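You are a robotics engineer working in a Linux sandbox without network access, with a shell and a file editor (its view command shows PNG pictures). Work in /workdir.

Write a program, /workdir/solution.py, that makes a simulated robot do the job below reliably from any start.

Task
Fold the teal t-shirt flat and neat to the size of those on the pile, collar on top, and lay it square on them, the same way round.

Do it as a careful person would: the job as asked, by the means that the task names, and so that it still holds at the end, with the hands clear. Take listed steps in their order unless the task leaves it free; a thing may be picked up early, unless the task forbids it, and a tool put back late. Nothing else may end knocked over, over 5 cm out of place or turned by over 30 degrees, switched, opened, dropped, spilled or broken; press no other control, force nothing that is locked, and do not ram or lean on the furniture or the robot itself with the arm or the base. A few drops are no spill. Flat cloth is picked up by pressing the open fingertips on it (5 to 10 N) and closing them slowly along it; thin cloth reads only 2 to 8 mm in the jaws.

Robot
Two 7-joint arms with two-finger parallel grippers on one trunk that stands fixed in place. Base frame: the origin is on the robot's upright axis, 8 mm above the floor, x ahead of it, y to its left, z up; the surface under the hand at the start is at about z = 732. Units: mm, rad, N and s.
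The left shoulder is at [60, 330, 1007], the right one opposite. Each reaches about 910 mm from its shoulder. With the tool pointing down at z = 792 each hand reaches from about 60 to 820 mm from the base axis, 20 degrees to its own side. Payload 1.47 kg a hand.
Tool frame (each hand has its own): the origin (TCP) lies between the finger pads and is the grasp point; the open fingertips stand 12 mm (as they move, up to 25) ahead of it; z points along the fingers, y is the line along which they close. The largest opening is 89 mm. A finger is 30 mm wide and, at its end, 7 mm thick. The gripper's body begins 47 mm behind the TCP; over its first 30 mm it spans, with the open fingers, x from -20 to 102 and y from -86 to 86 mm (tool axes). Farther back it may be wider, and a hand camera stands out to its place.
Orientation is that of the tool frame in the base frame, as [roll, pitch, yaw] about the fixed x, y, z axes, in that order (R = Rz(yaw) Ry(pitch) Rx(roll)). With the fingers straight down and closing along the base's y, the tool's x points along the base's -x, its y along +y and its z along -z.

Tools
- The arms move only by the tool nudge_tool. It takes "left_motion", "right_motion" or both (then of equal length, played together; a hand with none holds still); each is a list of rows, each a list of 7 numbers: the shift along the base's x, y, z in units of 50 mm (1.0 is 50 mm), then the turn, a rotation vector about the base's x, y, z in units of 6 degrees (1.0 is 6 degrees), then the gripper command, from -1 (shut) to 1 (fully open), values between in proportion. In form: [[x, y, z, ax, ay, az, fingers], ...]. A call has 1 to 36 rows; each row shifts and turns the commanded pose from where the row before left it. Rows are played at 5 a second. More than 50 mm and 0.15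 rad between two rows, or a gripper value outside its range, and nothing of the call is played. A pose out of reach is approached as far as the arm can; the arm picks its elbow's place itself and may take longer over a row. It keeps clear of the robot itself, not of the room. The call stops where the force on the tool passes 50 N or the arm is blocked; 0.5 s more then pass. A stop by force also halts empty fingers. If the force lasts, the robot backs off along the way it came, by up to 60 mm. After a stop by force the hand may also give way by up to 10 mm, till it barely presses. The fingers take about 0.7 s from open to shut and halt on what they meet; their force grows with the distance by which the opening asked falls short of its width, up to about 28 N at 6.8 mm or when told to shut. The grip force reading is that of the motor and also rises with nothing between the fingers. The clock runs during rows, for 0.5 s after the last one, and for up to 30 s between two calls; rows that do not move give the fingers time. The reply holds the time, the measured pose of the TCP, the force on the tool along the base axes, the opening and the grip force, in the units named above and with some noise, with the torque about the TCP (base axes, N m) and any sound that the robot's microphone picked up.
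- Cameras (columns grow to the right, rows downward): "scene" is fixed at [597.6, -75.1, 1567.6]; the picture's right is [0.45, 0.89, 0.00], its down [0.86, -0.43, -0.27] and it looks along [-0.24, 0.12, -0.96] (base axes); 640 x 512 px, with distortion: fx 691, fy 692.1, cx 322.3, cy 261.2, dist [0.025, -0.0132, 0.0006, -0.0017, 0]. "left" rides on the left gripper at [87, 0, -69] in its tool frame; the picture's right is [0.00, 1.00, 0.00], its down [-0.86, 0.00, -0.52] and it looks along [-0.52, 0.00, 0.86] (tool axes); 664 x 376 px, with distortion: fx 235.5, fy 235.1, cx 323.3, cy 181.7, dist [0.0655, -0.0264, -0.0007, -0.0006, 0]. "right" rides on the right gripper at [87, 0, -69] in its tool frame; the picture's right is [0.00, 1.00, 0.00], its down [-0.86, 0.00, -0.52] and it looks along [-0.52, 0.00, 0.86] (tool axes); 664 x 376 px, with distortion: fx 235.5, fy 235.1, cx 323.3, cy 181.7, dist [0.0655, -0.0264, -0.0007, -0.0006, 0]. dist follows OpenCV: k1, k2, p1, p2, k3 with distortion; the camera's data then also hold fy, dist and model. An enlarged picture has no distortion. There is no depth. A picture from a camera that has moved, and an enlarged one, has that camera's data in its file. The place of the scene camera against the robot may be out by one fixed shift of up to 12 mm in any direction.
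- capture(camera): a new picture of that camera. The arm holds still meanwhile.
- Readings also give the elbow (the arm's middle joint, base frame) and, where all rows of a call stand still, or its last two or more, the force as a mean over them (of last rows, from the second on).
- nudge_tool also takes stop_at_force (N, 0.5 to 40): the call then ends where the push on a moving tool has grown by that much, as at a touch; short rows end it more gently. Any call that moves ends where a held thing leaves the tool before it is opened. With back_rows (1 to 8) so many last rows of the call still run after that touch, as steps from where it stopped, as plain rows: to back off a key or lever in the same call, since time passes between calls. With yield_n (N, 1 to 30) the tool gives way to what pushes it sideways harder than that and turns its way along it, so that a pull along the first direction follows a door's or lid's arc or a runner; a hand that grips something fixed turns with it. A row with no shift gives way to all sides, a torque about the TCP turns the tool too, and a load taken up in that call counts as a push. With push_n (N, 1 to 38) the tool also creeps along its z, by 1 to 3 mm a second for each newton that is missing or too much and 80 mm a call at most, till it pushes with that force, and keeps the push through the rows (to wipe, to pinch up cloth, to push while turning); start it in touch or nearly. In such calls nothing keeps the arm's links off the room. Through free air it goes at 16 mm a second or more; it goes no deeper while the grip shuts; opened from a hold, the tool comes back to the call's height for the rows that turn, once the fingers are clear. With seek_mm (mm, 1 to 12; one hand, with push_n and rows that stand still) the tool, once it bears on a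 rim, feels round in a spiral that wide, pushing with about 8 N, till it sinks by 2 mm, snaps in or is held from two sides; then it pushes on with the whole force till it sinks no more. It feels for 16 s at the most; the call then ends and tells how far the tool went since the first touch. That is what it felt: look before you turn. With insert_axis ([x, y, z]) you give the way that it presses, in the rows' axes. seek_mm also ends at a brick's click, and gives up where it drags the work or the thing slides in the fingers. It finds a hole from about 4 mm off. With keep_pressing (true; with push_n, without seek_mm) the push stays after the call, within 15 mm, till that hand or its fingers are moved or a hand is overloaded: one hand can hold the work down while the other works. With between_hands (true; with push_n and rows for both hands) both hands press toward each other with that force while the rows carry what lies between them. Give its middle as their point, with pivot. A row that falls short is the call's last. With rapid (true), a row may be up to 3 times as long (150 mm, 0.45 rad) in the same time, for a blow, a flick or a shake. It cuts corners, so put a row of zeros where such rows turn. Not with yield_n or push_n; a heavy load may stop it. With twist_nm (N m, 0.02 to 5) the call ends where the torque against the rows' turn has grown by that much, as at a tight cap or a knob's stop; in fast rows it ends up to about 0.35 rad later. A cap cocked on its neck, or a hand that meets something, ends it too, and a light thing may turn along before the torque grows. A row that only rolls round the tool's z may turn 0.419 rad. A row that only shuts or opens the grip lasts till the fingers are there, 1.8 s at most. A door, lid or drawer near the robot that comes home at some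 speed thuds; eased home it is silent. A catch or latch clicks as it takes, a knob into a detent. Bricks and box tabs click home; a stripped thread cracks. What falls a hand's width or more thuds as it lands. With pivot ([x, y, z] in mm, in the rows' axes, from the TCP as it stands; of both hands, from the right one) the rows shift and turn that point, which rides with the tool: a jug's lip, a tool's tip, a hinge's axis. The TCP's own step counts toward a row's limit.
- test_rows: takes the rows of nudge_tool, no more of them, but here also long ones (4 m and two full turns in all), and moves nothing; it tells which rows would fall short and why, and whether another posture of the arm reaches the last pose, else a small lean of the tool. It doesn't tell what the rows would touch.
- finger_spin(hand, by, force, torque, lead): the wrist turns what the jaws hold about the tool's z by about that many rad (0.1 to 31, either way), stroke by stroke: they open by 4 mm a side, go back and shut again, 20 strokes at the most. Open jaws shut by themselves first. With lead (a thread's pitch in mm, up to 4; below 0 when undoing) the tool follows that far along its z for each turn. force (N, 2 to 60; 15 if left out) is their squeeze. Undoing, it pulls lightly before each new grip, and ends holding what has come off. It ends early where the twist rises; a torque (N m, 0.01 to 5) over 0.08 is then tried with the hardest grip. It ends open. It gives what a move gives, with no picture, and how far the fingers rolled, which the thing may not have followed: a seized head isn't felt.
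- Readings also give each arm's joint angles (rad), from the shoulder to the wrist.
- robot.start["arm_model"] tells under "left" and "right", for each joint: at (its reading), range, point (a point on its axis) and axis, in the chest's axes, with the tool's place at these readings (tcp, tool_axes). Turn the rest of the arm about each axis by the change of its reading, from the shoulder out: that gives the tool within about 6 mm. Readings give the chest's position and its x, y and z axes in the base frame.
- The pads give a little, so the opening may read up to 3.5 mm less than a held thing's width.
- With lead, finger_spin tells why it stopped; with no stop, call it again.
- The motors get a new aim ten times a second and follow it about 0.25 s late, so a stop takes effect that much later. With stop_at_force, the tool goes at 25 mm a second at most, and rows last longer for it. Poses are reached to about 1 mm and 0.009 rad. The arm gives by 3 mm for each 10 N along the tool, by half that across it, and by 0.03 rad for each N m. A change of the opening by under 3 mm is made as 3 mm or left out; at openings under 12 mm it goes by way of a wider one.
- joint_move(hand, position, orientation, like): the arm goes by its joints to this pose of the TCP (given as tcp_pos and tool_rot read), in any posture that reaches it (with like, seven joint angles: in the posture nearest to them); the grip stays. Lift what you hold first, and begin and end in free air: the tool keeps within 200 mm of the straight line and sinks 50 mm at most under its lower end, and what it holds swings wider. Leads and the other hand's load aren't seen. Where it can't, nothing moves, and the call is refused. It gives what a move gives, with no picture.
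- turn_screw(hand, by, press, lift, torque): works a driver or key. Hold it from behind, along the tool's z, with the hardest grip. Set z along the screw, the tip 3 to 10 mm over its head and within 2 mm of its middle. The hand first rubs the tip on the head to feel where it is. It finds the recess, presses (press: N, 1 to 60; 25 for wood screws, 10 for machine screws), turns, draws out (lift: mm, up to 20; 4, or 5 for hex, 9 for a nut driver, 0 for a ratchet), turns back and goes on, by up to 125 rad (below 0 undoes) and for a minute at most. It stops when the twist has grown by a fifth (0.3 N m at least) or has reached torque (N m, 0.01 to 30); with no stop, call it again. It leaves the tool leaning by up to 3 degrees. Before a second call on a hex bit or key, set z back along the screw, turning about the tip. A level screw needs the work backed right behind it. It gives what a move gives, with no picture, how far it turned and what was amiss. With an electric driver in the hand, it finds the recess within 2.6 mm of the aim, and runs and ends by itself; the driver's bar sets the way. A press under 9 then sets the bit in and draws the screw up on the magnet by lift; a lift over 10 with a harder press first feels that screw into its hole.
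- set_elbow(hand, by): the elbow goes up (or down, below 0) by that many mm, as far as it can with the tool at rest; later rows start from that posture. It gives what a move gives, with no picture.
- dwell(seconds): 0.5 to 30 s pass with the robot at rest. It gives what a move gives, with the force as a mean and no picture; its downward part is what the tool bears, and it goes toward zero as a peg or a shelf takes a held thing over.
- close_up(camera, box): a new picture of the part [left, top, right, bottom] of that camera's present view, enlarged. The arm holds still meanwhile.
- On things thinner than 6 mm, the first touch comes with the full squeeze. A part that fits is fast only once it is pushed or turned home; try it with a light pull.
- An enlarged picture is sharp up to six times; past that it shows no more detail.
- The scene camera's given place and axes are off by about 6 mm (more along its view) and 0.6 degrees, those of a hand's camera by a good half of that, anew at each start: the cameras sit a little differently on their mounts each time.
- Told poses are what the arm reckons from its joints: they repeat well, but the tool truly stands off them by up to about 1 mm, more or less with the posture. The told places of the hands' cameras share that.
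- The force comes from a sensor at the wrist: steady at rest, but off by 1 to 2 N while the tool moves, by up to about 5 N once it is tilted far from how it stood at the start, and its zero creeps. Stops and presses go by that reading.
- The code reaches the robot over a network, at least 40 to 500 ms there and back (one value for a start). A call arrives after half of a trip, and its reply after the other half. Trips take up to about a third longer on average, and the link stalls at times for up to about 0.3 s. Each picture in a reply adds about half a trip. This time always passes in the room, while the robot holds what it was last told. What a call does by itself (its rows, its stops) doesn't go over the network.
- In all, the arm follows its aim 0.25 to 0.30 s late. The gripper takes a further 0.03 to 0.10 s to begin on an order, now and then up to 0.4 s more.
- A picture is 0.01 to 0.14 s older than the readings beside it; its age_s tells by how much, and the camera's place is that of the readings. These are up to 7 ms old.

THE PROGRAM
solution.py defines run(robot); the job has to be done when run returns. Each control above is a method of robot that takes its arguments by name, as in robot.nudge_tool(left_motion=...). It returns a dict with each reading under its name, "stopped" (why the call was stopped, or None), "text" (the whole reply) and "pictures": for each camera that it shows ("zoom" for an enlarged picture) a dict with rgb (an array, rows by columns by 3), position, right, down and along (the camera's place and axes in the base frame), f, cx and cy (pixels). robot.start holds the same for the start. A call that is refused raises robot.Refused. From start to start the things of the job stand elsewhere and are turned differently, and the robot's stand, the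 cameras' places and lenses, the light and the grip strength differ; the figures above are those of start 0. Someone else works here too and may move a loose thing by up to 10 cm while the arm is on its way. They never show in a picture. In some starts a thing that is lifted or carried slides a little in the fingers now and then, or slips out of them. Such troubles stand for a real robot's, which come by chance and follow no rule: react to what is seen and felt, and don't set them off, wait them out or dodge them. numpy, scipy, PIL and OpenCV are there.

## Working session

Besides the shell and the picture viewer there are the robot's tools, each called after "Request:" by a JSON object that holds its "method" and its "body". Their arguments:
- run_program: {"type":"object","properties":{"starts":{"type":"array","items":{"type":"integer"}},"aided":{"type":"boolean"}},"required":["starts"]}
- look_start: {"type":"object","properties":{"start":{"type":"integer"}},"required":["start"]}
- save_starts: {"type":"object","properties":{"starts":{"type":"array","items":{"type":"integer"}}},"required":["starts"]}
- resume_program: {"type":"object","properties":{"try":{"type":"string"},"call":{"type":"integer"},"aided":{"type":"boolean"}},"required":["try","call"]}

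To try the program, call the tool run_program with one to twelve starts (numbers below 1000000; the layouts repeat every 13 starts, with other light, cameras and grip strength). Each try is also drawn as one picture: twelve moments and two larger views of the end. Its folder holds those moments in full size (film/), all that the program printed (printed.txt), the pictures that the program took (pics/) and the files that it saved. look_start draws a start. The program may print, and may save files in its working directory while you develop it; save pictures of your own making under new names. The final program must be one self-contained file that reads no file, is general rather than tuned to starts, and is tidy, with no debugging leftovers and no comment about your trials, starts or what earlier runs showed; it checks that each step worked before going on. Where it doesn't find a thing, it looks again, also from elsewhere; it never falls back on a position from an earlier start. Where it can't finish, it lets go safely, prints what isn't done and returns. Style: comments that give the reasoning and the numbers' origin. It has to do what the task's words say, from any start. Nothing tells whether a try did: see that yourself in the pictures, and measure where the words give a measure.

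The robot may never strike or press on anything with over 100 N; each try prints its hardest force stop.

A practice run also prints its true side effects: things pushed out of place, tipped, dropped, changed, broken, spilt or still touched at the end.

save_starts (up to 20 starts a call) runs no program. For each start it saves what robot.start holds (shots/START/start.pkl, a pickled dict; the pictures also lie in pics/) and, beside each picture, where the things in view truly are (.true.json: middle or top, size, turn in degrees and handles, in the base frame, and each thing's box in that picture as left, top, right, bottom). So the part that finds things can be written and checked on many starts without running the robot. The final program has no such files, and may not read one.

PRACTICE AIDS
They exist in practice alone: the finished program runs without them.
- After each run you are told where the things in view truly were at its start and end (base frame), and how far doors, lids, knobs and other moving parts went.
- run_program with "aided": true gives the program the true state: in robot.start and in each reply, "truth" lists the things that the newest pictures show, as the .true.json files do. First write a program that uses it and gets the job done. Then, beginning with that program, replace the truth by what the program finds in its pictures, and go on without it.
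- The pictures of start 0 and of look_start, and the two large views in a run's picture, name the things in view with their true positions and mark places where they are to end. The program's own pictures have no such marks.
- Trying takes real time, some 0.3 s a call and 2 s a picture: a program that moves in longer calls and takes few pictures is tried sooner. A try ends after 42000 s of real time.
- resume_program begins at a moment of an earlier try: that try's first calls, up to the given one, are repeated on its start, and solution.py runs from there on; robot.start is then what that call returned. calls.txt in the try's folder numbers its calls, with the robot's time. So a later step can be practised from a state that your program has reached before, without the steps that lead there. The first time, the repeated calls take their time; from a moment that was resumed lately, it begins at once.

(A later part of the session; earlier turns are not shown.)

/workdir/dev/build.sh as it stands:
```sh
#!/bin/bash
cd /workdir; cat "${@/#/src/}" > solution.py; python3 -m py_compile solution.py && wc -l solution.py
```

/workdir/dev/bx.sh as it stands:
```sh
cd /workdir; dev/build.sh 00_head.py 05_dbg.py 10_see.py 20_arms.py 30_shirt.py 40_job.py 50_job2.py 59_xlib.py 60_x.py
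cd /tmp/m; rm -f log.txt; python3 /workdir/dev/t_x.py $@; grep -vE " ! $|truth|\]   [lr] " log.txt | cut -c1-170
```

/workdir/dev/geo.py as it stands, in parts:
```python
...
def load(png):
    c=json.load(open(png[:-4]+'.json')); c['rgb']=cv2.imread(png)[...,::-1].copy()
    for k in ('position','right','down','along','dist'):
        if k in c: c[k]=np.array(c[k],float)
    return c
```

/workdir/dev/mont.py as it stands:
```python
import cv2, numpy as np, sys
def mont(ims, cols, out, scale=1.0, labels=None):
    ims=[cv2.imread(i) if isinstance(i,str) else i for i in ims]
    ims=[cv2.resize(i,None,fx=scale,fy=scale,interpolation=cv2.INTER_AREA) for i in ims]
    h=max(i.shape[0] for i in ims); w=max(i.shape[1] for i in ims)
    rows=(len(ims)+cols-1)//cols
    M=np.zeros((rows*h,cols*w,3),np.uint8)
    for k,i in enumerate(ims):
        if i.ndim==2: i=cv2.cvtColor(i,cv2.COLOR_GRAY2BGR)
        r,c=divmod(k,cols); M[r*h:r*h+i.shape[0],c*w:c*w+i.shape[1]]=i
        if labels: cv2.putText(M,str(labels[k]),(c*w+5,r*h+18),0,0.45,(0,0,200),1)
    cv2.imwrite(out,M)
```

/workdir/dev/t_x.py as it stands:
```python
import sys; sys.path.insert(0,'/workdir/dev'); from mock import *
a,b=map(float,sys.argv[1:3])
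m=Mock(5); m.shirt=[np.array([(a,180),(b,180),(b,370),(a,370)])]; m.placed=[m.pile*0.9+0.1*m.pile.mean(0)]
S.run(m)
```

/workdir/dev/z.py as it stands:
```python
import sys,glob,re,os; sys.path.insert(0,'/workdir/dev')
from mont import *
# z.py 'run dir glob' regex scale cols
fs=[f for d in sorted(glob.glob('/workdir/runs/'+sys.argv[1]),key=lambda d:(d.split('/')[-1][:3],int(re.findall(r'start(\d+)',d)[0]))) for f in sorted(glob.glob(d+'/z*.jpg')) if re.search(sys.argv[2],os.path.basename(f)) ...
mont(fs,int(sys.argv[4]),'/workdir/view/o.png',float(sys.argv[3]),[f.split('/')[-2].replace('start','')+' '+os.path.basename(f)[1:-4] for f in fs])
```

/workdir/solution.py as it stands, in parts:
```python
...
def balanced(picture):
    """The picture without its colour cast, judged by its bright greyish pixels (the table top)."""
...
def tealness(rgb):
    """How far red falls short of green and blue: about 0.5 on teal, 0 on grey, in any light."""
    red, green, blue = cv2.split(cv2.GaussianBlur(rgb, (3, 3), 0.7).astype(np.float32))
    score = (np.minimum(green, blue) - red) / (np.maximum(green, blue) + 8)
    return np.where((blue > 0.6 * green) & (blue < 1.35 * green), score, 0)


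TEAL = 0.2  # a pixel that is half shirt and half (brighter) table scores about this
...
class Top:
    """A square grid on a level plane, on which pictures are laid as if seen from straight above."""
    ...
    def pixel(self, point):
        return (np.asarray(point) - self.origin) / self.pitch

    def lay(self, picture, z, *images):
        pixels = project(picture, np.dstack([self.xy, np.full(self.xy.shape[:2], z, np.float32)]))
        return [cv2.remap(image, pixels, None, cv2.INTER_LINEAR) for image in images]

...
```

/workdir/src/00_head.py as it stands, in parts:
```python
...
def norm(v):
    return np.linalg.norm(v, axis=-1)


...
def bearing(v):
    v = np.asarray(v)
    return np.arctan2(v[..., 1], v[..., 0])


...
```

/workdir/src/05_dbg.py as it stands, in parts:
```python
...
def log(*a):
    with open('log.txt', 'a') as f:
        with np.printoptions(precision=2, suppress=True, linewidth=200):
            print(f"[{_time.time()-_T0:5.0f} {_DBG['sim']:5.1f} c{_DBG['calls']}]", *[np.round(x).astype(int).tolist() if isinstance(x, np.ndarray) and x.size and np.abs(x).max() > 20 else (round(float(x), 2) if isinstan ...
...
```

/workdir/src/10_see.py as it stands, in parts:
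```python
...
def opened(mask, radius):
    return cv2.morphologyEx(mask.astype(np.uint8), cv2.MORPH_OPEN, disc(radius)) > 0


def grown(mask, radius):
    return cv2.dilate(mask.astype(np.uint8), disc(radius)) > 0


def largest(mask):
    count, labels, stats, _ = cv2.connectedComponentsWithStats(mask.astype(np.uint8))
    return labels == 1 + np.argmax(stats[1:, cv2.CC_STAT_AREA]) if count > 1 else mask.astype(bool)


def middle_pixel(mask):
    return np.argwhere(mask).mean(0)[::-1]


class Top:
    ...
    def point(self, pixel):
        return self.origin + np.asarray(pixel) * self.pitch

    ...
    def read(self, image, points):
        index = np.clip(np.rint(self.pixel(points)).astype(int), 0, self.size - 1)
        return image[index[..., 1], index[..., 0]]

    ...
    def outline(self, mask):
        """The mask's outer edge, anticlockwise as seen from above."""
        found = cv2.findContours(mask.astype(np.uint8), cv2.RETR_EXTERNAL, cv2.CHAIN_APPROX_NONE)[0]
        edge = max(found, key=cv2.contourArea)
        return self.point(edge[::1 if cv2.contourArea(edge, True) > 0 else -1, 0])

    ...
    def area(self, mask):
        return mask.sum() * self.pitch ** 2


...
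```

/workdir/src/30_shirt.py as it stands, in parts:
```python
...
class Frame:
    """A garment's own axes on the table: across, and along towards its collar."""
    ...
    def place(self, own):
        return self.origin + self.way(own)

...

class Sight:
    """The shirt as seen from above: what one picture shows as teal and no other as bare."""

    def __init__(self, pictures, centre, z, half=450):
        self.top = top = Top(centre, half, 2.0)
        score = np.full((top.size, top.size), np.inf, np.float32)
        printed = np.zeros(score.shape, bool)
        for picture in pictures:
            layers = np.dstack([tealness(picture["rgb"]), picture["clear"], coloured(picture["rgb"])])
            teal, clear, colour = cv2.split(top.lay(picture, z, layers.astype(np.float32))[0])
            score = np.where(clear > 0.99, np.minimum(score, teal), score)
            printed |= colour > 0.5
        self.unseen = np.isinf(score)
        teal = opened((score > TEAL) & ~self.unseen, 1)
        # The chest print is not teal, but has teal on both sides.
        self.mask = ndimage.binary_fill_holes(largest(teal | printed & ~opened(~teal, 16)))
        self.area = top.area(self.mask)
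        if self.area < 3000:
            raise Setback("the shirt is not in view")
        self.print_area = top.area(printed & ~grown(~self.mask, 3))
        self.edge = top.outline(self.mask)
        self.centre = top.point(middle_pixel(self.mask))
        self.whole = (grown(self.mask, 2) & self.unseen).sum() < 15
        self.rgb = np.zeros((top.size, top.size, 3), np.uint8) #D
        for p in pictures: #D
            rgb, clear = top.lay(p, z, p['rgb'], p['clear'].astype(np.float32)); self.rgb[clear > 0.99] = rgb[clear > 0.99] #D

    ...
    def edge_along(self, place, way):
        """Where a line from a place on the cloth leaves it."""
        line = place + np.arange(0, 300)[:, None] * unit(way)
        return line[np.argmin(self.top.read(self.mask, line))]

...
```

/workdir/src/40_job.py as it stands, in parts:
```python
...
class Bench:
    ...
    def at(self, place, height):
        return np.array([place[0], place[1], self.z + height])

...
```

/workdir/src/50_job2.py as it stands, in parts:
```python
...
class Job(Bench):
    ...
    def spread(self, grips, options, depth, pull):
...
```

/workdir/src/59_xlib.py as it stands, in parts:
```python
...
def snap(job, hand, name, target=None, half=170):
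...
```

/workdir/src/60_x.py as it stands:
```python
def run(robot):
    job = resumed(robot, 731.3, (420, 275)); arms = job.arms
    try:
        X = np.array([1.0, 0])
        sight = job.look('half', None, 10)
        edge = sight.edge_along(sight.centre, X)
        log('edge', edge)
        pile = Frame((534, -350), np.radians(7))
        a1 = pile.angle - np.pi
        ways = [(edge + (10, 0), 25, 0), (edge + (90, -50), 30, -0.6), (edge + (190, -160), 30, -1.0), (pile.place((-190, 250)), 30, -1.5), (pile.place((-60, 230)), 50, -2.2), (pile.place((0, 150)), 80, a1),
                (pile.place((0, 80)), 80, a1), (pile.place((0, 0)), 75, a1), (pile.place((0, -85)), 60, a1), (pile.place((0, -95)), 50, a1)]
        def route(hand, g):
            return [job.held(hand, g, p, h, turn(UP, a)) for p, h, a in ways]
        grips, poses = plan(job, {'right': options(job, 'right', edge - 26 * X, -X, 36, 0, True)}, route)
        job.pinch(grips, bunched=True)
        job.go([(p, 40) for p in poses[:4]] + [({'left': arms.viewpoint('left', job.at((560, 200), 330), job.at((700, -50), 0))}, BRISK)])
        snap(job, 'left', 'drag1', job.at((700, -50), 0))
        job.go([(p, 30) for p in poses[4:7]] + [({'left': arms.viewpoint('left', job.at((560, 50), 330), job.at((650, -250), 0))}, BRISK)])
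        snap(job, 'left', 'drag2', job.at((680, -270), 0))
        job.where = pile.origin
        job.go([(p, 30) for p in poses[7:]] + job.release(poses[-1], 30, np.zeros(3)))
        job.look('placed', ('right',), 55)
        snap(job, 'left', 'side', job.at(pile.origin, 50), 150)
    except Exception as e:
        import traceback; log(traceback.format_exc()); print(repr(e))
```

View /workdir/view/o.png

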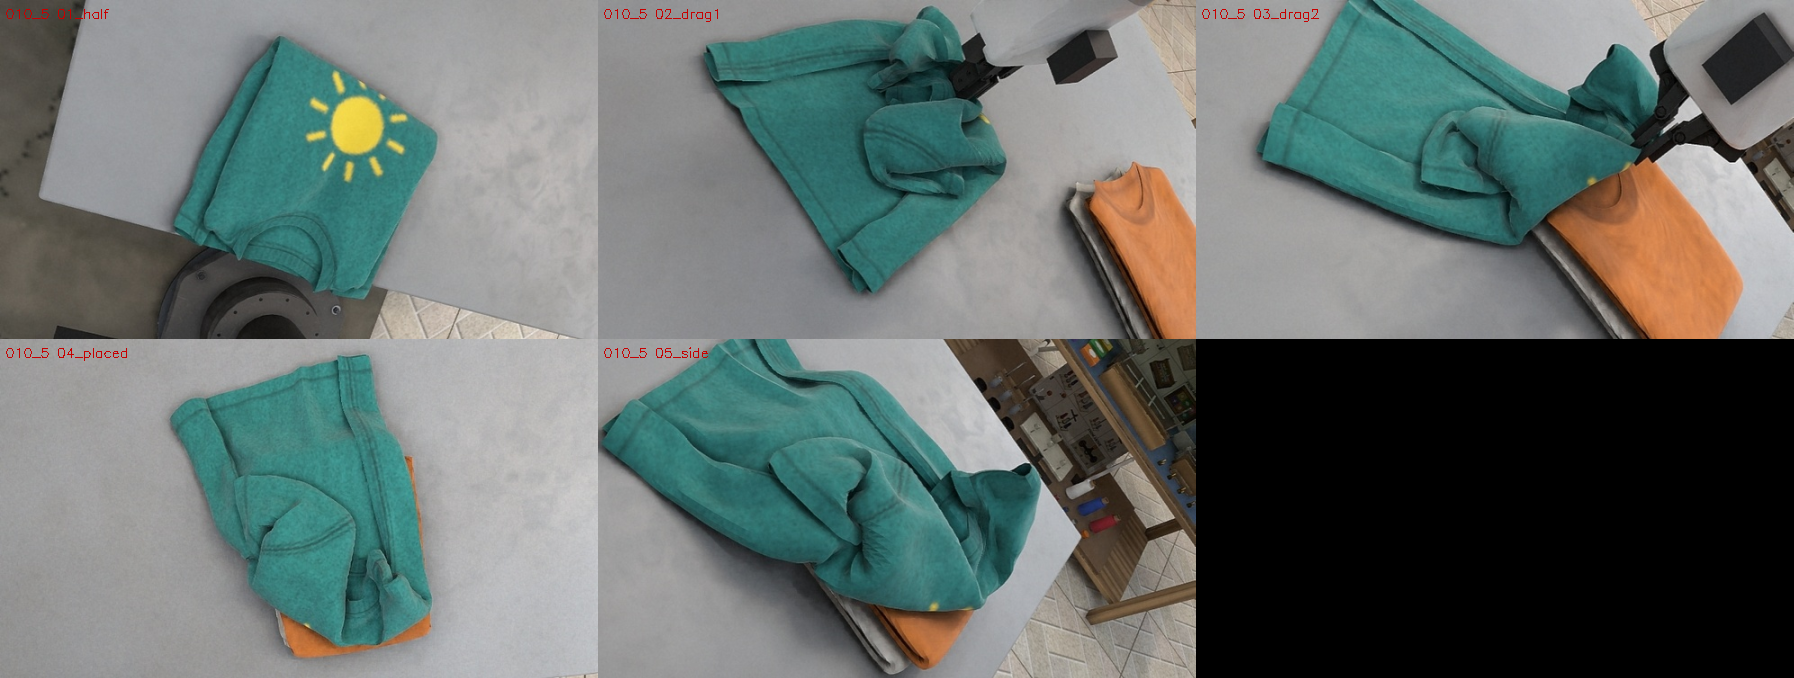

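```bash
cd /workdir && python3 - <<'E'
s=open('src/30_shirt.py').read()
s=s.replace("largest(teal | printed & ~opened(~teal, 16))","largest(teal | grown(printed, 4) & ~opened(~teal, 7))")
open('src/30_shirt.py','w').write(s)
E
bash dev/bx.sh 290 503
```

```text
1037 solution.py
[    0   2.4 c3] look half 39696.0 0.0 True
[    0   2.4 c4] edge [503, 275]
[    0   2.4 c4] plan [(0.34, np.float64(90.0), np.float64(18.0))]
[    0  18.0 c16] look placed 32764.0 0.0 True
```

Request:
{"method": "resume_program", "body": {"try": "009_start5", "call": 104, "aided": true}}

```text
start 5: the program ran to its end; ended at 210 s after 18 calls; force stops 0; side effects: none; picture: runs/011_start5/film.png
truly, at the start (base frame, mm): teal t-shirt middle [573.0, -106.0, 757.0], its own corners (two of the hem, then the upper outer ends) [[589.0, -116.0, 732.0], [568.0, -53.0, 732.0], [554.0, -13.0, 736.0], [622.0, -192.0, 732.0]], the middle of its top edge [597.0, 6.0, 733.0], 24% lying open; folded orange t-shirt middle [534.0, -350.0, 762.0], turned -83.0 degrees; folded white t-shirt middle [545.0, -343.0, 741.0], turned -85.0 degrees
truly, at the end (base frame, mm): teal t-shirt middle [553.0, -318.0, 779.0], its own corners (two of the hem, then the upper outer ends) [[691.0, -199.0, 742.0], [723.0, -364.0, 742.0], [539.0, -376.0, 785.0], [561.0, -233.0, 770.0]], the middle of its top edge [563.0, -342.0, 790.0], 37% lying open; folded orange t-shirt middle [533.0, -350.0, 762.0], turned -82.0 degrees; folded white t-shirt middle [545.0, -343.0, 741.0], turned -85.0 degrees
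```

```bash
cd /workdir; python3 dev/z.py '011_*' 'drag|placed|side' 0.8 2; cut -c1-200 runs/011_start5/log.txt | grep -E "edge|plan|\]   r|!";  grep truth runs/011_start5/log.txt | tail -1
```

```text
[    2 187.3 c3] edge [442, 281]
[    2 187.3 c3] plan [(0.13, np.float64(90.0), np.float64(6.0))]
[   12 190.6 c5]   r 7 [433, 284, 752] w 35.6 F [ 0.  -0.5  0. ] q [ 1.4  1.2 -0.8  1.   0.9  1.2 -0.9]
[   27 192.4 c6]   r 5 [434, 285, 739] w 35.6 F [-0.3 -0.1  2.2] q [ 1.4  1.2 -0.8  1.   0.9  1.2 -0.9]
[   27 192.4 c6]    ! stopped in row 5 (right hand): the force on the tool changed by as much as was asked
[   49 194.2 c7]   r 6 [417, 283, 738] w 2.3 F [ 1.1 -1.2  4.4] q [ 1.4  1.2 -0.8  1.   0.9  1.1 -0.9]
[  106 200.4 c8]   r 26 [761, -132, 762] w 2.3 F [-0.5  0.1  0.1] q [ 0.7  1.3 -1.   0.9  1.   1.2 -0.1]
[  156 205.4 c11]   r 17 [614, -344, 811] w 2.3 F [ 0.   0.2 -0.4] q [ 1.1  1.1 -1.4  1.8  1.1  1.2  0.8]
[  193 210.0 c14]   r 17 [480, -349, 1134] w 88.9 F [-0.4  0.3  0.8] q [ 1.9  0.7 -2.4  2.   0.6  1.4 -0.5]
[  196 210.0 c18] truth side {'centre': [553.0, -318.0, 779.0], 'corners': [[463.0, -251.0, 776.0], [493.0, -433.0, 776.0], [727.0, -385.0, 741.0], [671.0, -161.0, 742.0]], 'top_z': 831.0, 'own_corners': [[691.0, -199.0, 742.0], [723.0, -364.0, 742.0], [539.0, -376.0, 785.0], [561.0, -233.0, 770.0]], 'lies_open': 0.37, 'neck': [563.0, -342.0, 790.0]}
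```

View /workdir/view/o.png

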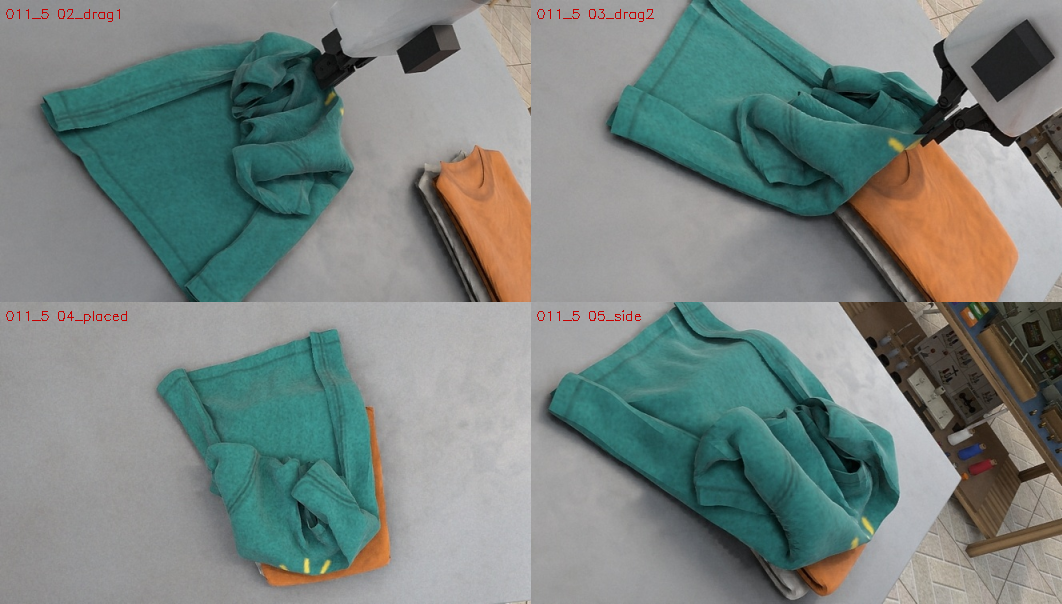

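```bash
cd /workdir && ls runs/011_start5/pics | head; cat dev/geo.py | head -12; python3 - <<'E'
import pickle,numpy as np,cv2
d=pickle.load(open('runs/011_start5/s01.pkl','rb'))
m=np.unpackbits(d['mask'])[:450*450].reshape(450,450)*255
v=cv2.imread('runs/011_start5/v01_half.jpg')
m=cv2.cvtColor(np.ascontiguousarray(m.T[::-1,::-1]),cv2.COLOR_GRAY2BGR)
cv2.imwrite('view/o.png',cv2.resize(np.hstack([v[140:310,140:310],m[140:310,140:310]]),None,fx=3,fy=3,interpolation=cv2.INTER_NEAREST))
E
```

```text
132_zoom.json
132_zoom.png
133_left.json
133_left.png
134_right.json
134_right.png
135_zoom.json
135_zoom.png
142_left.json
142_left.png
import numpy as np, cv2, json, pickle
def project(cam,P):
    P=np.asarray(P,float)-np.asarray(cam['position'])
    z=P@np.asarray(cam['along']); zz=np.maximum(z,1e-3)
    x=P@np.asarray(cam['right'])/zz; y=P@np.asarray(cam['down'])/zz
    k1,k2,p1,p2,k3=cam.get('dist',np.zeros(5)) if cam.get('dist') is not None else np.zeros(5)
    r2=x*x+y*y
    ok=(z>1)&(r2<3.0)
    g=1+k1*r2+k2*r2*r2+k3*r2**3
    xd=x*g+2*p1*x*y+p2*(r2+2*x*x); yd=y*g+p1*(r2+2*y*y)+2*p2*x*y
    u=cam['cx']+cam['f']*xd; v=cam['cy']+cam.get('fy',cam['f'])*yd
    return np.stack([np.where(ok,u,-1e4),np.where(ok,v,-1e4)],-1)
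```

View /workdir/view/o.png

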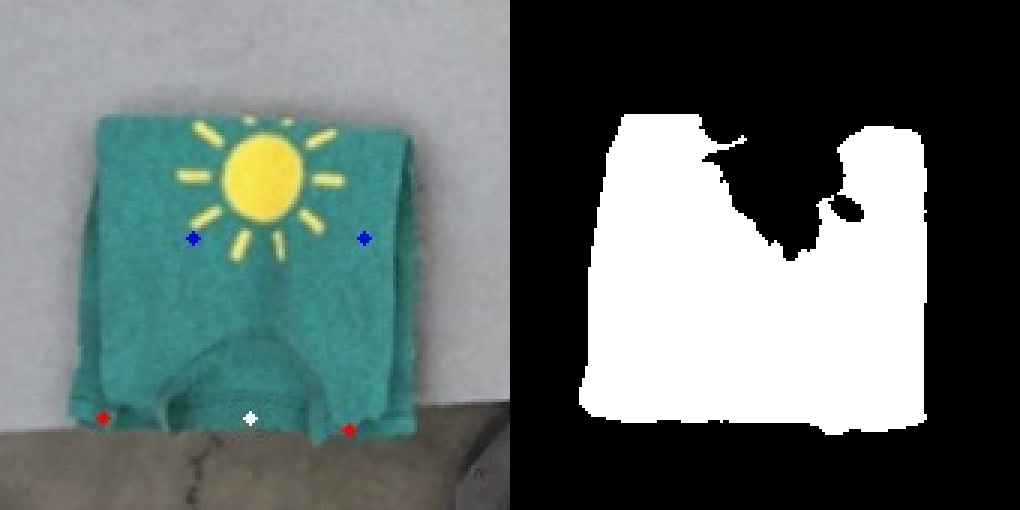

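```bash
cd /workdir && python3 - <<'E'
s=open('src/30_shirt.py').read()
old=s[s.index("class Sight:"):s.index("        self.area = top.area")]
new='''def cloth_score(rgb):
    """Like tealness, but the chest print counts as cloth too. Also marks the print."""
    score = tealness(rgb)
    teal = opened(score > TEAL, 1)
    within = np.zeros(score.shape, np.uint8)
    if teal.any():
        cv2.fillConvexPoly(within, cv2.convexHull(np.argwhere(teal & largest(grown(teal, 3)))[:, ::-1]), 1)
    red, green, blue = cv2.split(cv2.GaussianBlur(rgb, (3, 3), 0.7).astype(np.float32))
    # Yellow, and its blend with teal, lacks blue; the orange of the pile also lacks green.
    yellow = np.where((within > 0) & (green > 0.76 * red), (green - blue) / (green + 8), 0)
    return np.maximum(score, yellow), (yellow > 0.4) & (red > 0.9 * green)


class Sight:
    """The shirt as seen from above: what one picture shows as cloth and no other as bare."""

    def __init__(self, pictures, centre, z, half=450):
        self.top = top = Top(centre, half, 2.0)
        score = np.full((top.size, top.size), np.inf, np.float32)
        printed = np.zeros(score.shape, bool)
        for picture in pictures:
            layers = np.dstack([*cloth_score(picture["rgb"]), picture["clear"]])
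            cloth, colour, clear = cv2.split(top.lay(picture, z, layers.astype(np.float32))[0])
            score = np.where(clear > 0.99, np.minimum(score, cloth), score)
            printed |= colour > 0.5
        self.unseen = np.isinf(score)
        self.mask = ndimage.binary_fill_holes(largest(opened((score > TEAL) & ~self.unseen, 1)))
'''
open('src/30_shirt.py','w').write(s.replace(old,new))
E
bash dev/bx.sh 290 503; cat > dev/lib.py <<'E'
import sys,json,glob,pickle,re,os,numpy as np,cv2
sys.path.insert(0,'/workdir'); sys.path.insert(0,'/workdir/dev')
import solution as S
from mont import mont
def pic(f):
    p=json.load(open(f[:-4]+'.json')); p['rgb']=cv2.imread(f)[...,::-1].copy(); p=S.balanced(p); p['clear']=np.ones(p['rgb'].shape[:2],bool); return p
def up(im): return np.ascontiguousarray(im.transpose(1,0,2)[::-1,::-1])
E
python3 - <<'E'
import sys; sys.path.insert(0,'dev'); from lib import *
fs=sorted(glob.glob('runs/011_start5/pics/*.png'))[1:3]; print(fs)
s=S.Sight([pic(f) for f in fs],(420,275),741.3)
im=s.rgb[...,::-1].copy(); px=np.rint(s.top.pixel(s.edge)).astype(int); im[px[:,1],px[:,0]]=(0,0,255)
print(s.edge_along(s.centre,np.array([1.,0])),s.print_area,s.area)
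E
```

```text
1048 solution.py
[    0   2.4 c3] look half 39696.0 0.0 True
[    0   2.4 c4] edge [503, 275]
[    0   2.4 c4] plan [(0.34, np.float64(90.0), np.float64(18.0))]
[    0  18.0 c16] look placed 33244.0 0.0 True
['runs/011_start5/pics/133_left.png', 'runs/011_start5/pics/134_right.png']
[505.29796212 278.07119131] 3032.0 44556.0
```

Request:
{"method": "resume_program", "body": {"try": "009_start5", "call": 104, "aided": true}}

```text
start 5: the program ran to its end; ended at 211 s after 18 calls; force stops 0; side effects: none; picture: runs/012_start5/film.png
truly, at the start (base frame, mm): teal t-shirt middle [573.0, -106.0, 757.0], its own corners (two of the hem, then the upper outer ends) [[589.0, -116.0, 732.0], [568.0, -53.0, 732.0], [554.0, -13.0, 736.0], [622.0, -192.0, 732.0]], the middle of its top edge [597.0, 6.0, 733.0], 24% lying open; folded orange t-shirt middle [534.0, -350.0, 762.0], turned -83.0 degrees; folded white t-shirt middle [545.0, -343.0, 741.0], turned -85.0 degrees
truly, at the end (base frame, mm): teal t-shirt middle [533.0, -343.0, 783.0], its own corners (two of the hem, then the upper outer ends) [[645.0, -266.0, 770.0], [656.0, -418.0, 770.0], [524.0, -383.0, 778.0], [513.0, -276.0, 787.0]], the middle of its top edge [625.0, -341.0, 778.0], 31% lying open; folded orange t-shirt middle [533.0, -350.0, 762.0], turned -83.0 degrees; folded white t-shirt middle [545.0, -343.0, 741.0], turned -85.0 degrees
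```

```bash
cd /workdir; cat > dev/last.sh <<'E'
cd /workdir; d=$(ls -d runs/0* | tail -1); echo $d
python3 dev/z.py $(basename $d) "${1:-.}" ${2:-0.8} ${3:-2}
cut -c1-200 $d/log.txt | grep -vE "truth|\]   l "; grep truth $d/log.txt | tail -1
E
bash dev/last.sh 'drag|placed|side'
```

```text
runs/012_start5
[    2 187.3 c2] look half 44556.0 3032.0 True
[    2 187.3 c3] edge [505, 278]
[    2 187.3 c3] plan [(0.34, np.float64(90.0), np.float64(18.0))]
[    8 190.7 c5]   r 7 [497, 288, 756] w 35.6 F [ 0.3 -0.4 -0.4] q [ 1.3  1.2 -0.8  1.   1.1  1.  -1.1]
[   20 192.5 c6]   r 5 [498, 288, 740] w 35.6 F [ 0.4 -0.1  1. ] q [ 1.3  1.2 -0.8  1.   1.1  1.  -1.1]
[   20 192.5 c6]    ! stopped in row 5 (right hand): the force on the tool changed by as much as was asked
[   36 194.3 c7]   r 6 [480, 287, 740] w 4.7 F [ 2.  -0.1  3.9] q [ 1.3  1.2 -0.8  1.1  1.1  1.  -1.1]
[  100 201.2 c8]   r 26 [768, -131, 765] w 3.9 F [-0.3  0.2  0.7] q [ 0.9  1.2 -1.   1.2  1.1  0.9 -0.3]
[  155 206.2 c11]   r 17 [614, -350, 815] w 3.9 F [-0.2  0.6 -0.1] q [ 1.2  1.2 -1.5  1.8  1.   1.2  0.9]
[  192 210.6 c14]   r 17 [480, -349, 1135] w 88.4 F [-0.4  0.4  0.6] q [ 2.   0.7 -2.4  2.   0.6  1.4 -0.5]
[  193 210.6 c15] look placed 43160.0 1872.0 True
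[  195 210.6 c18] truth side {'centre': [533.0, -343.0, 783.0], 'corners': [[433.0, -261.0, 779.0], [448.0, -445.0, 783.0], [657.0, -440.0, 766.0], [639.0, -232.0, 754.0]], 'top_z': 810.0, 'own_corners': [[645.0, -266.0, 770.0], [656.0, -418.0, 770.0], [524.0, -383.0, 778.0], [513.0, -276.0, 787.0]], 'lies_open': 0.31, 'neck': [625.0, -341.0, 778.0]}
```

View /workdir/view/o.png

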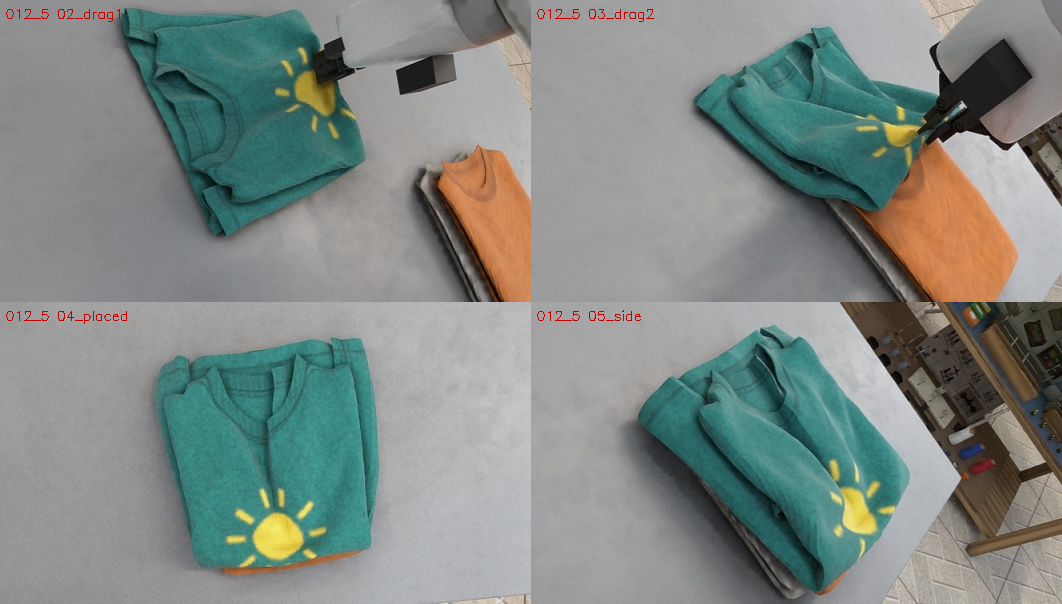

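```bash
cd /workdir
cp src/60_x.py src/60_x_drag.py
python3 - <<'E'
s=open('/workdir/src/60_x.py').read()
a=s.index("        ways = ["); b=s.index("        def route")
s=s[:a]+'''        ways = [(edge + (-10, 0), 30, 0), (edge + (-50, -10), 130, 0), (edge + (-110, -30), 235, 0), (np.array([600, 0]), 275, -1.5), (pile.place((-60, 170)), 275, -2.6), (pile.place((0, 160)), 240, a1),
                (pile.place((0, 80)), 225, a1), (pile.place((0, -10)), 160, a1), (pile.place((0, -85)), 80, a1), (pile.place((0, -97)), 50, a1)]
'''+s[b:]
s=s.replace("job.at((560, 200), 330), job.at((700, -50), 0)","job.at((500, 400), 300), job.at((600, 0), 160)").replace("snap(job, 'left', 'drag1', job.at((700, -50), 0))","snap(job, 'left', 'drag1', job.at((600, 0), 170))").replace("job.at((680, -270), 0)","job.at((630, -330), 110)")
open('/workdir/src/60_x.py','w').write(s)
E
bash dev/bx.sh 290 503
```

```text
1048 solution.py
[    0   2.4 c3] look half 39696.0 0.0 True
[    0   2.4 c4] edge [503, 275]
[    0   2.4 c4] plan [(0.34, np.float64(90.0), np.float64(18.0))]
[    0  19.2 c16] look placed 33244.0 0.0 True
```

Request:
{"method": "resume_program", "body": {"try": "009_start5", "call": 104, "aided": true}}

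```text
start 5: the program ran to its end; ended at 211 s after 18 calls; force stops 0; side effects: none; picture: runs/013_start5/film.png
truly, at the start (base frame, mm): teal t-shirt middle [573.0, -106.0, 757.0], its own corners (two of the hem, then the upper outer ends) [[589.0, -116.0, 732.0], [568.0, -53.0, 732.0], [554.0, -13.0, 736.0], [622.0, -192.0, 732.0]], the middle of its top edge [597.0, 6.0, 733.0], 24% lying open; folded orange t-shirt middle [534.0, -350.0, 762.0], turned -83.0 degrees; folded white t-shirt middle [545.0, -343.0, 741.0], turned -85.0 degrees
truly, at the end (base frame, mm): teal t-shirt middle [556.0, -355.0, 788.0], its own corners (two of the hem, then the upper outer ends) [[666.0, -313.0, 760.0], [661.0, -388.0, 767.0], [609.0, -446.0, 736.0], [656.0, -252.0, 750.0]], the middle of its top edge [612.0, -343.0, 796.0], 28% lying open; folded orange t-shirt middle [534.0, -350.0, 762.0], turned -83.0 degrees; folded white t-shirt middle [545.0, -343.0, 741.0], turned -85.0 degrees
```

```bash
cd /workdir && bash dev/last.sh 'drag|placed|side'
```

```text
runs/013_start5
[    1 187.3 c2] look half 44556.0 3032.0 True
[    2 187.3 c3] edge [505, 278]
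[    2 187.3 c3] plan [(0.34, np.float64(90.0), np.float64(18.0))]
[   12 190.7 c5]   r 7 [497, 287, 756] w 35.6 F [ 0.4 -0.5 -0.3] q [ 1.3  1.2 -0.8  1.   1.1  1.  -1.1]
[   26 192.5 c6]   r 5 [498, 288, 740] w 35.6 F [ 0.3 -0.9  1.4] q [ 1.3  1.2 -0.8  1.   1.1  1.  -1.1]
[   26 192.5 c6]    ! stopped in row 5 (right hand): the force on the tool changed by as much as was asked
[   44 194.3 c7]   r 6 [481, 287, 740] w 4.7 F [ 2.  -0.2  3.9] q [ 1.3  1.2 -0.8  1.1  1.1  1.  -1.1]
[   99 200.8 c8]   r 25 [609, 1, 1008] w 3.9 F [-0.2  0.4  0.2] q [ 1.5  0.8 -1.4  1.5  0.8  1.2  0.1]
[  146 205.9 c11]   r 21 [614, -350, 958] w 3.9 F [-0.2  0.1 -0.6] q [ 1.2  1.  -1.6  1.7  0.8  1.4  1. ]
[  194 211.0 c14]   r 20 [479, -347, 1133] w 88.9 F [-0.3  0.   0.7] q [ 2.   0.7 -2.4  2.   0.6  1.4 -0.5]
[  195 211.0 c15] look placed 38292.0 1164.0 True
[  197 211.0 c18] truth side {'centre': [556.0, -355.0, 788.0], 'corners': [[428.0, -335.0, 786.0], [566.0, -462.0, 776.0], [667.0, -396.0, 764.0], [603.0, -228.0, 750.0]], 'top_z': 825.0, 'own_corners': [[666.0, -313.0, 760.0], [661.0, -388.0, 767.0], [609.0, -446.0, 736.0], [656.0, -252.0, 750.0]], 'lies_open': 0.28, 'neck': [612.0, -343.0, 796.0]}
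```

View /workdir/view/o.png

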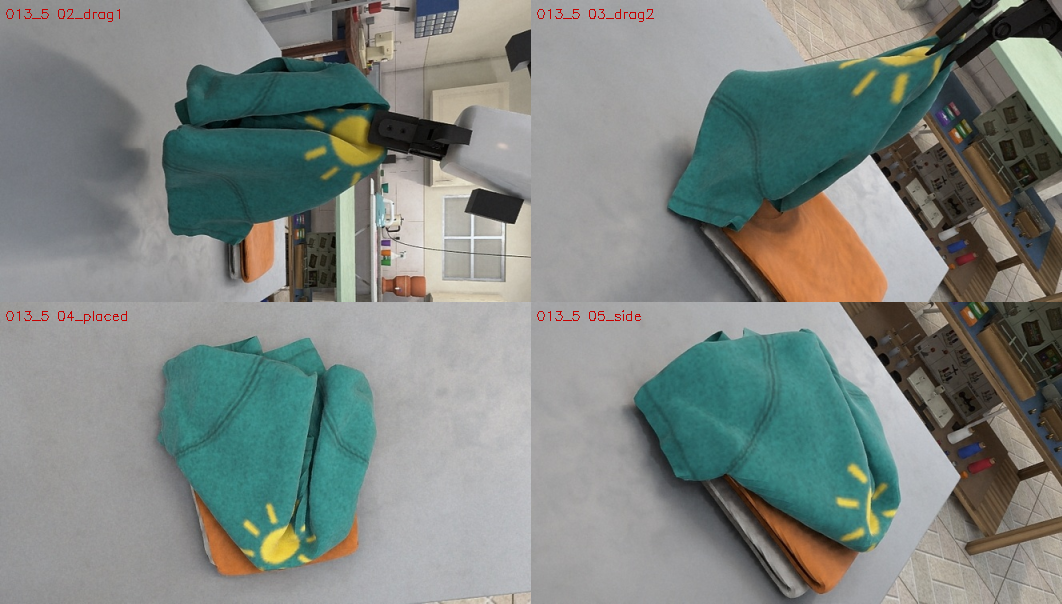

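```bash
cd /workdir
ls runs/005_start3 | head -30; cat > dev/t_rec.py <<'E'
import sys; sys.path.insert(0,'/workdir/dev'); from lib import *
import time
def load(f):
    d=pickle.load(open(f,'rb')); s=S.Sight.__new__(S.Sight); s.top=S.Top(d['origin']+450,450,2.0)
    s.mask=np.unpackbits(d['mask'])[:450*450].reshape(450,450)>0; s.area=s.top.area(s.mask); s.edge=s.top.outline(s.mask); s.centre=s.top.point(S.middle_pixel(s.mask)); s.print_area=d['print_area']
    s.d=d; s.name=f.split('/')[-2].replace('start','')+' '+d['name']
    s.rgb=cv2.imread(glob.glob(os.path.dirname(f)+'/v'+os.path.basename(f)[1:3]+'_*.jpg')[0])[::-1,::-1].transpose(1,0,2).copy()
    return s
def draw(s,lines=(),pts=(),half=170):
    im=s.rgb.copy()
    for l,c in lines: cv2.polylines(im,[np.rint(s.top.pixel(l)).astype(np.int32)],False,c,1)
    for p in pts: cv2.circle(im,tuple(int(v) for v in np.rint(s.top.pixel(p))),5,(255,0,255),2)
    c=np.rint(s.top.pixel(s.centre)).astype(int); im=cv2.copyMakeBorder(im,half,half,half,half,0)
    return up(im[c[1]:c[1]+2*half,c[0]:c[0]+2*half])
E
python3 - <<'E'
import sys; sys.path.insert(0,'/workdir/dev'); from t_rec import *
for f in ['runs/006_start5/s08.pkl','runs/006_start5/s07.pkl','runs/006_start13/s06.pkl','runs/006_start4/s08.pkl','runs/006_start9/s05.pkl']:
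    s=load(f); t=s.d['truth']; h=np.array(t['own_corners'])[:2,:2]; n=np.array(t['neck'][:2]); fr=S.Frame(h.mean(0),S.bearing(n-h.mean(0)))
    own=fr.own(s.edge); print(s.name,S.norm(h[0]-h[1]).round(),S.norm(n-h.mean(0)).round())
    print(' top',[(u,int(own[abs(own[:,0]-u)<2][:,1].max())) for u in (-150,-130,-110,-90,-70,-55,-48,-40,-30,-15,0,15,30,40,48,55,70,90,110,130,150)])
    print(' side',[(v,int(own[abs(own[:,1]-v)<2][:,0].min()),int(own[abs(own[:,1]-v)<2][:,0].max())) for v in (15,60,120,180,240)], 'hem',[int(own[abs(own[:,0]-u)<2][:,1].min()) for u in (-100,0,100)])
E
```

```text
calls.txt
film
film.png
log.txt
pics
printed.txt
s02.pkl
s03.pkl
s04.pkl
s05.pkl
s06.pkl
solution.py
v01_table.jpg
v02_heap.jpg
v03_r0.jpg
v04_r1.jpg
v05_r2.jpg
v06_flat.jpg
006_5 r5 296.0 420.0
 top [(-150, 393), (-130, 403), (-110, 411), (-90, 417), (-70, 425), (-55, 435), (-48, 435), (-40, 429), (-30, 423), (-15, 417), (0, 415), (15, 419), (30, 423), (40, 429), (48, 433), (55, 429), (70, 419), (90, 411), (110, 401), (130, 393), (150, 387)]
 side [(15, -156, 155), (60, -152, 155), (120, -152, 153), (180, -156, 153), (240, -156, 157)] hem [5, 9, 3]
006_5 r4 293.0 415.0
 top [(-150, 381), (-130, 393), (-110, 403), (-90, 411), (-70, 421), (-55, 434), (-48, 430), (-40, 424), (-30, 418), (-15, 412), (0, 410), (15, 412), (30, 416), (40, 424), (48, 428), (55, 420), (70, 412), (90, 404), (110, 394), (130, 386), (150, 374)]
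 side [(15, -156, 155), (60, -150, 155), (120, -150, 153), (180, -148, 153), (240, -149, 150)] hem [3, 8, 0]
006_13 r3 288.0 416.0
 top [(-150, 383), (-130, 392), (-110, 404), (-90, 410), (-70, 419), (-55, 424), (-48, 423), (-40, 417), (-30, 412), (-15, 411), (0, 410), (15, 411), (30, 418), (40, 423), (48, 418), (55, 411), (70, 403), (90, 394), (110, 386), (130, 380), (150, 374)]
 side [(15, -155, 141), (60, -157, 150), (120, -156, 153), (180, -157, 156), (240, -153, 157)] hem [-7, 1, -1]
006_4 r5 245.0 404.0
 top [(-150, 355), (-130, 364), (-110, 381), (-90, 390), (-70, 399), (-55, 408), (-48, 408), (-40, 404), (-30, 399), (-15, 396), (0, 397), (15, 397), (30, 402), (40, 407), (48, 413), (55, 409), (70, 402), (90, 395), (110, 390), (130, 381), (150, 374)]
 side [(15, -133, 144), (60, -142, 158), (120, -145, 159), (180, -148, 162), (240, -199, 161)] hem [-26, -9, 7]
006_9 r2 288.0 409.0
 top [(-150, 377), (-130, 383), (-110, 390), (-90, 398), (-70, 406), (-55, 418), (-48, 425), (-40, 427), (-30, 421), (-15, 413), (0, 407), (15, 406), (30, 406), (40, 412), (48, 414), (55, 412), (70, 401), (90, 389), (110, 379), (130, 370), (150, 368)]
 side [(15, -147, 146), (60, -150, 153), (120, -157, 158), (180, -158, 159), (240, -159, 160)] hem [2, 7, 3]
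```

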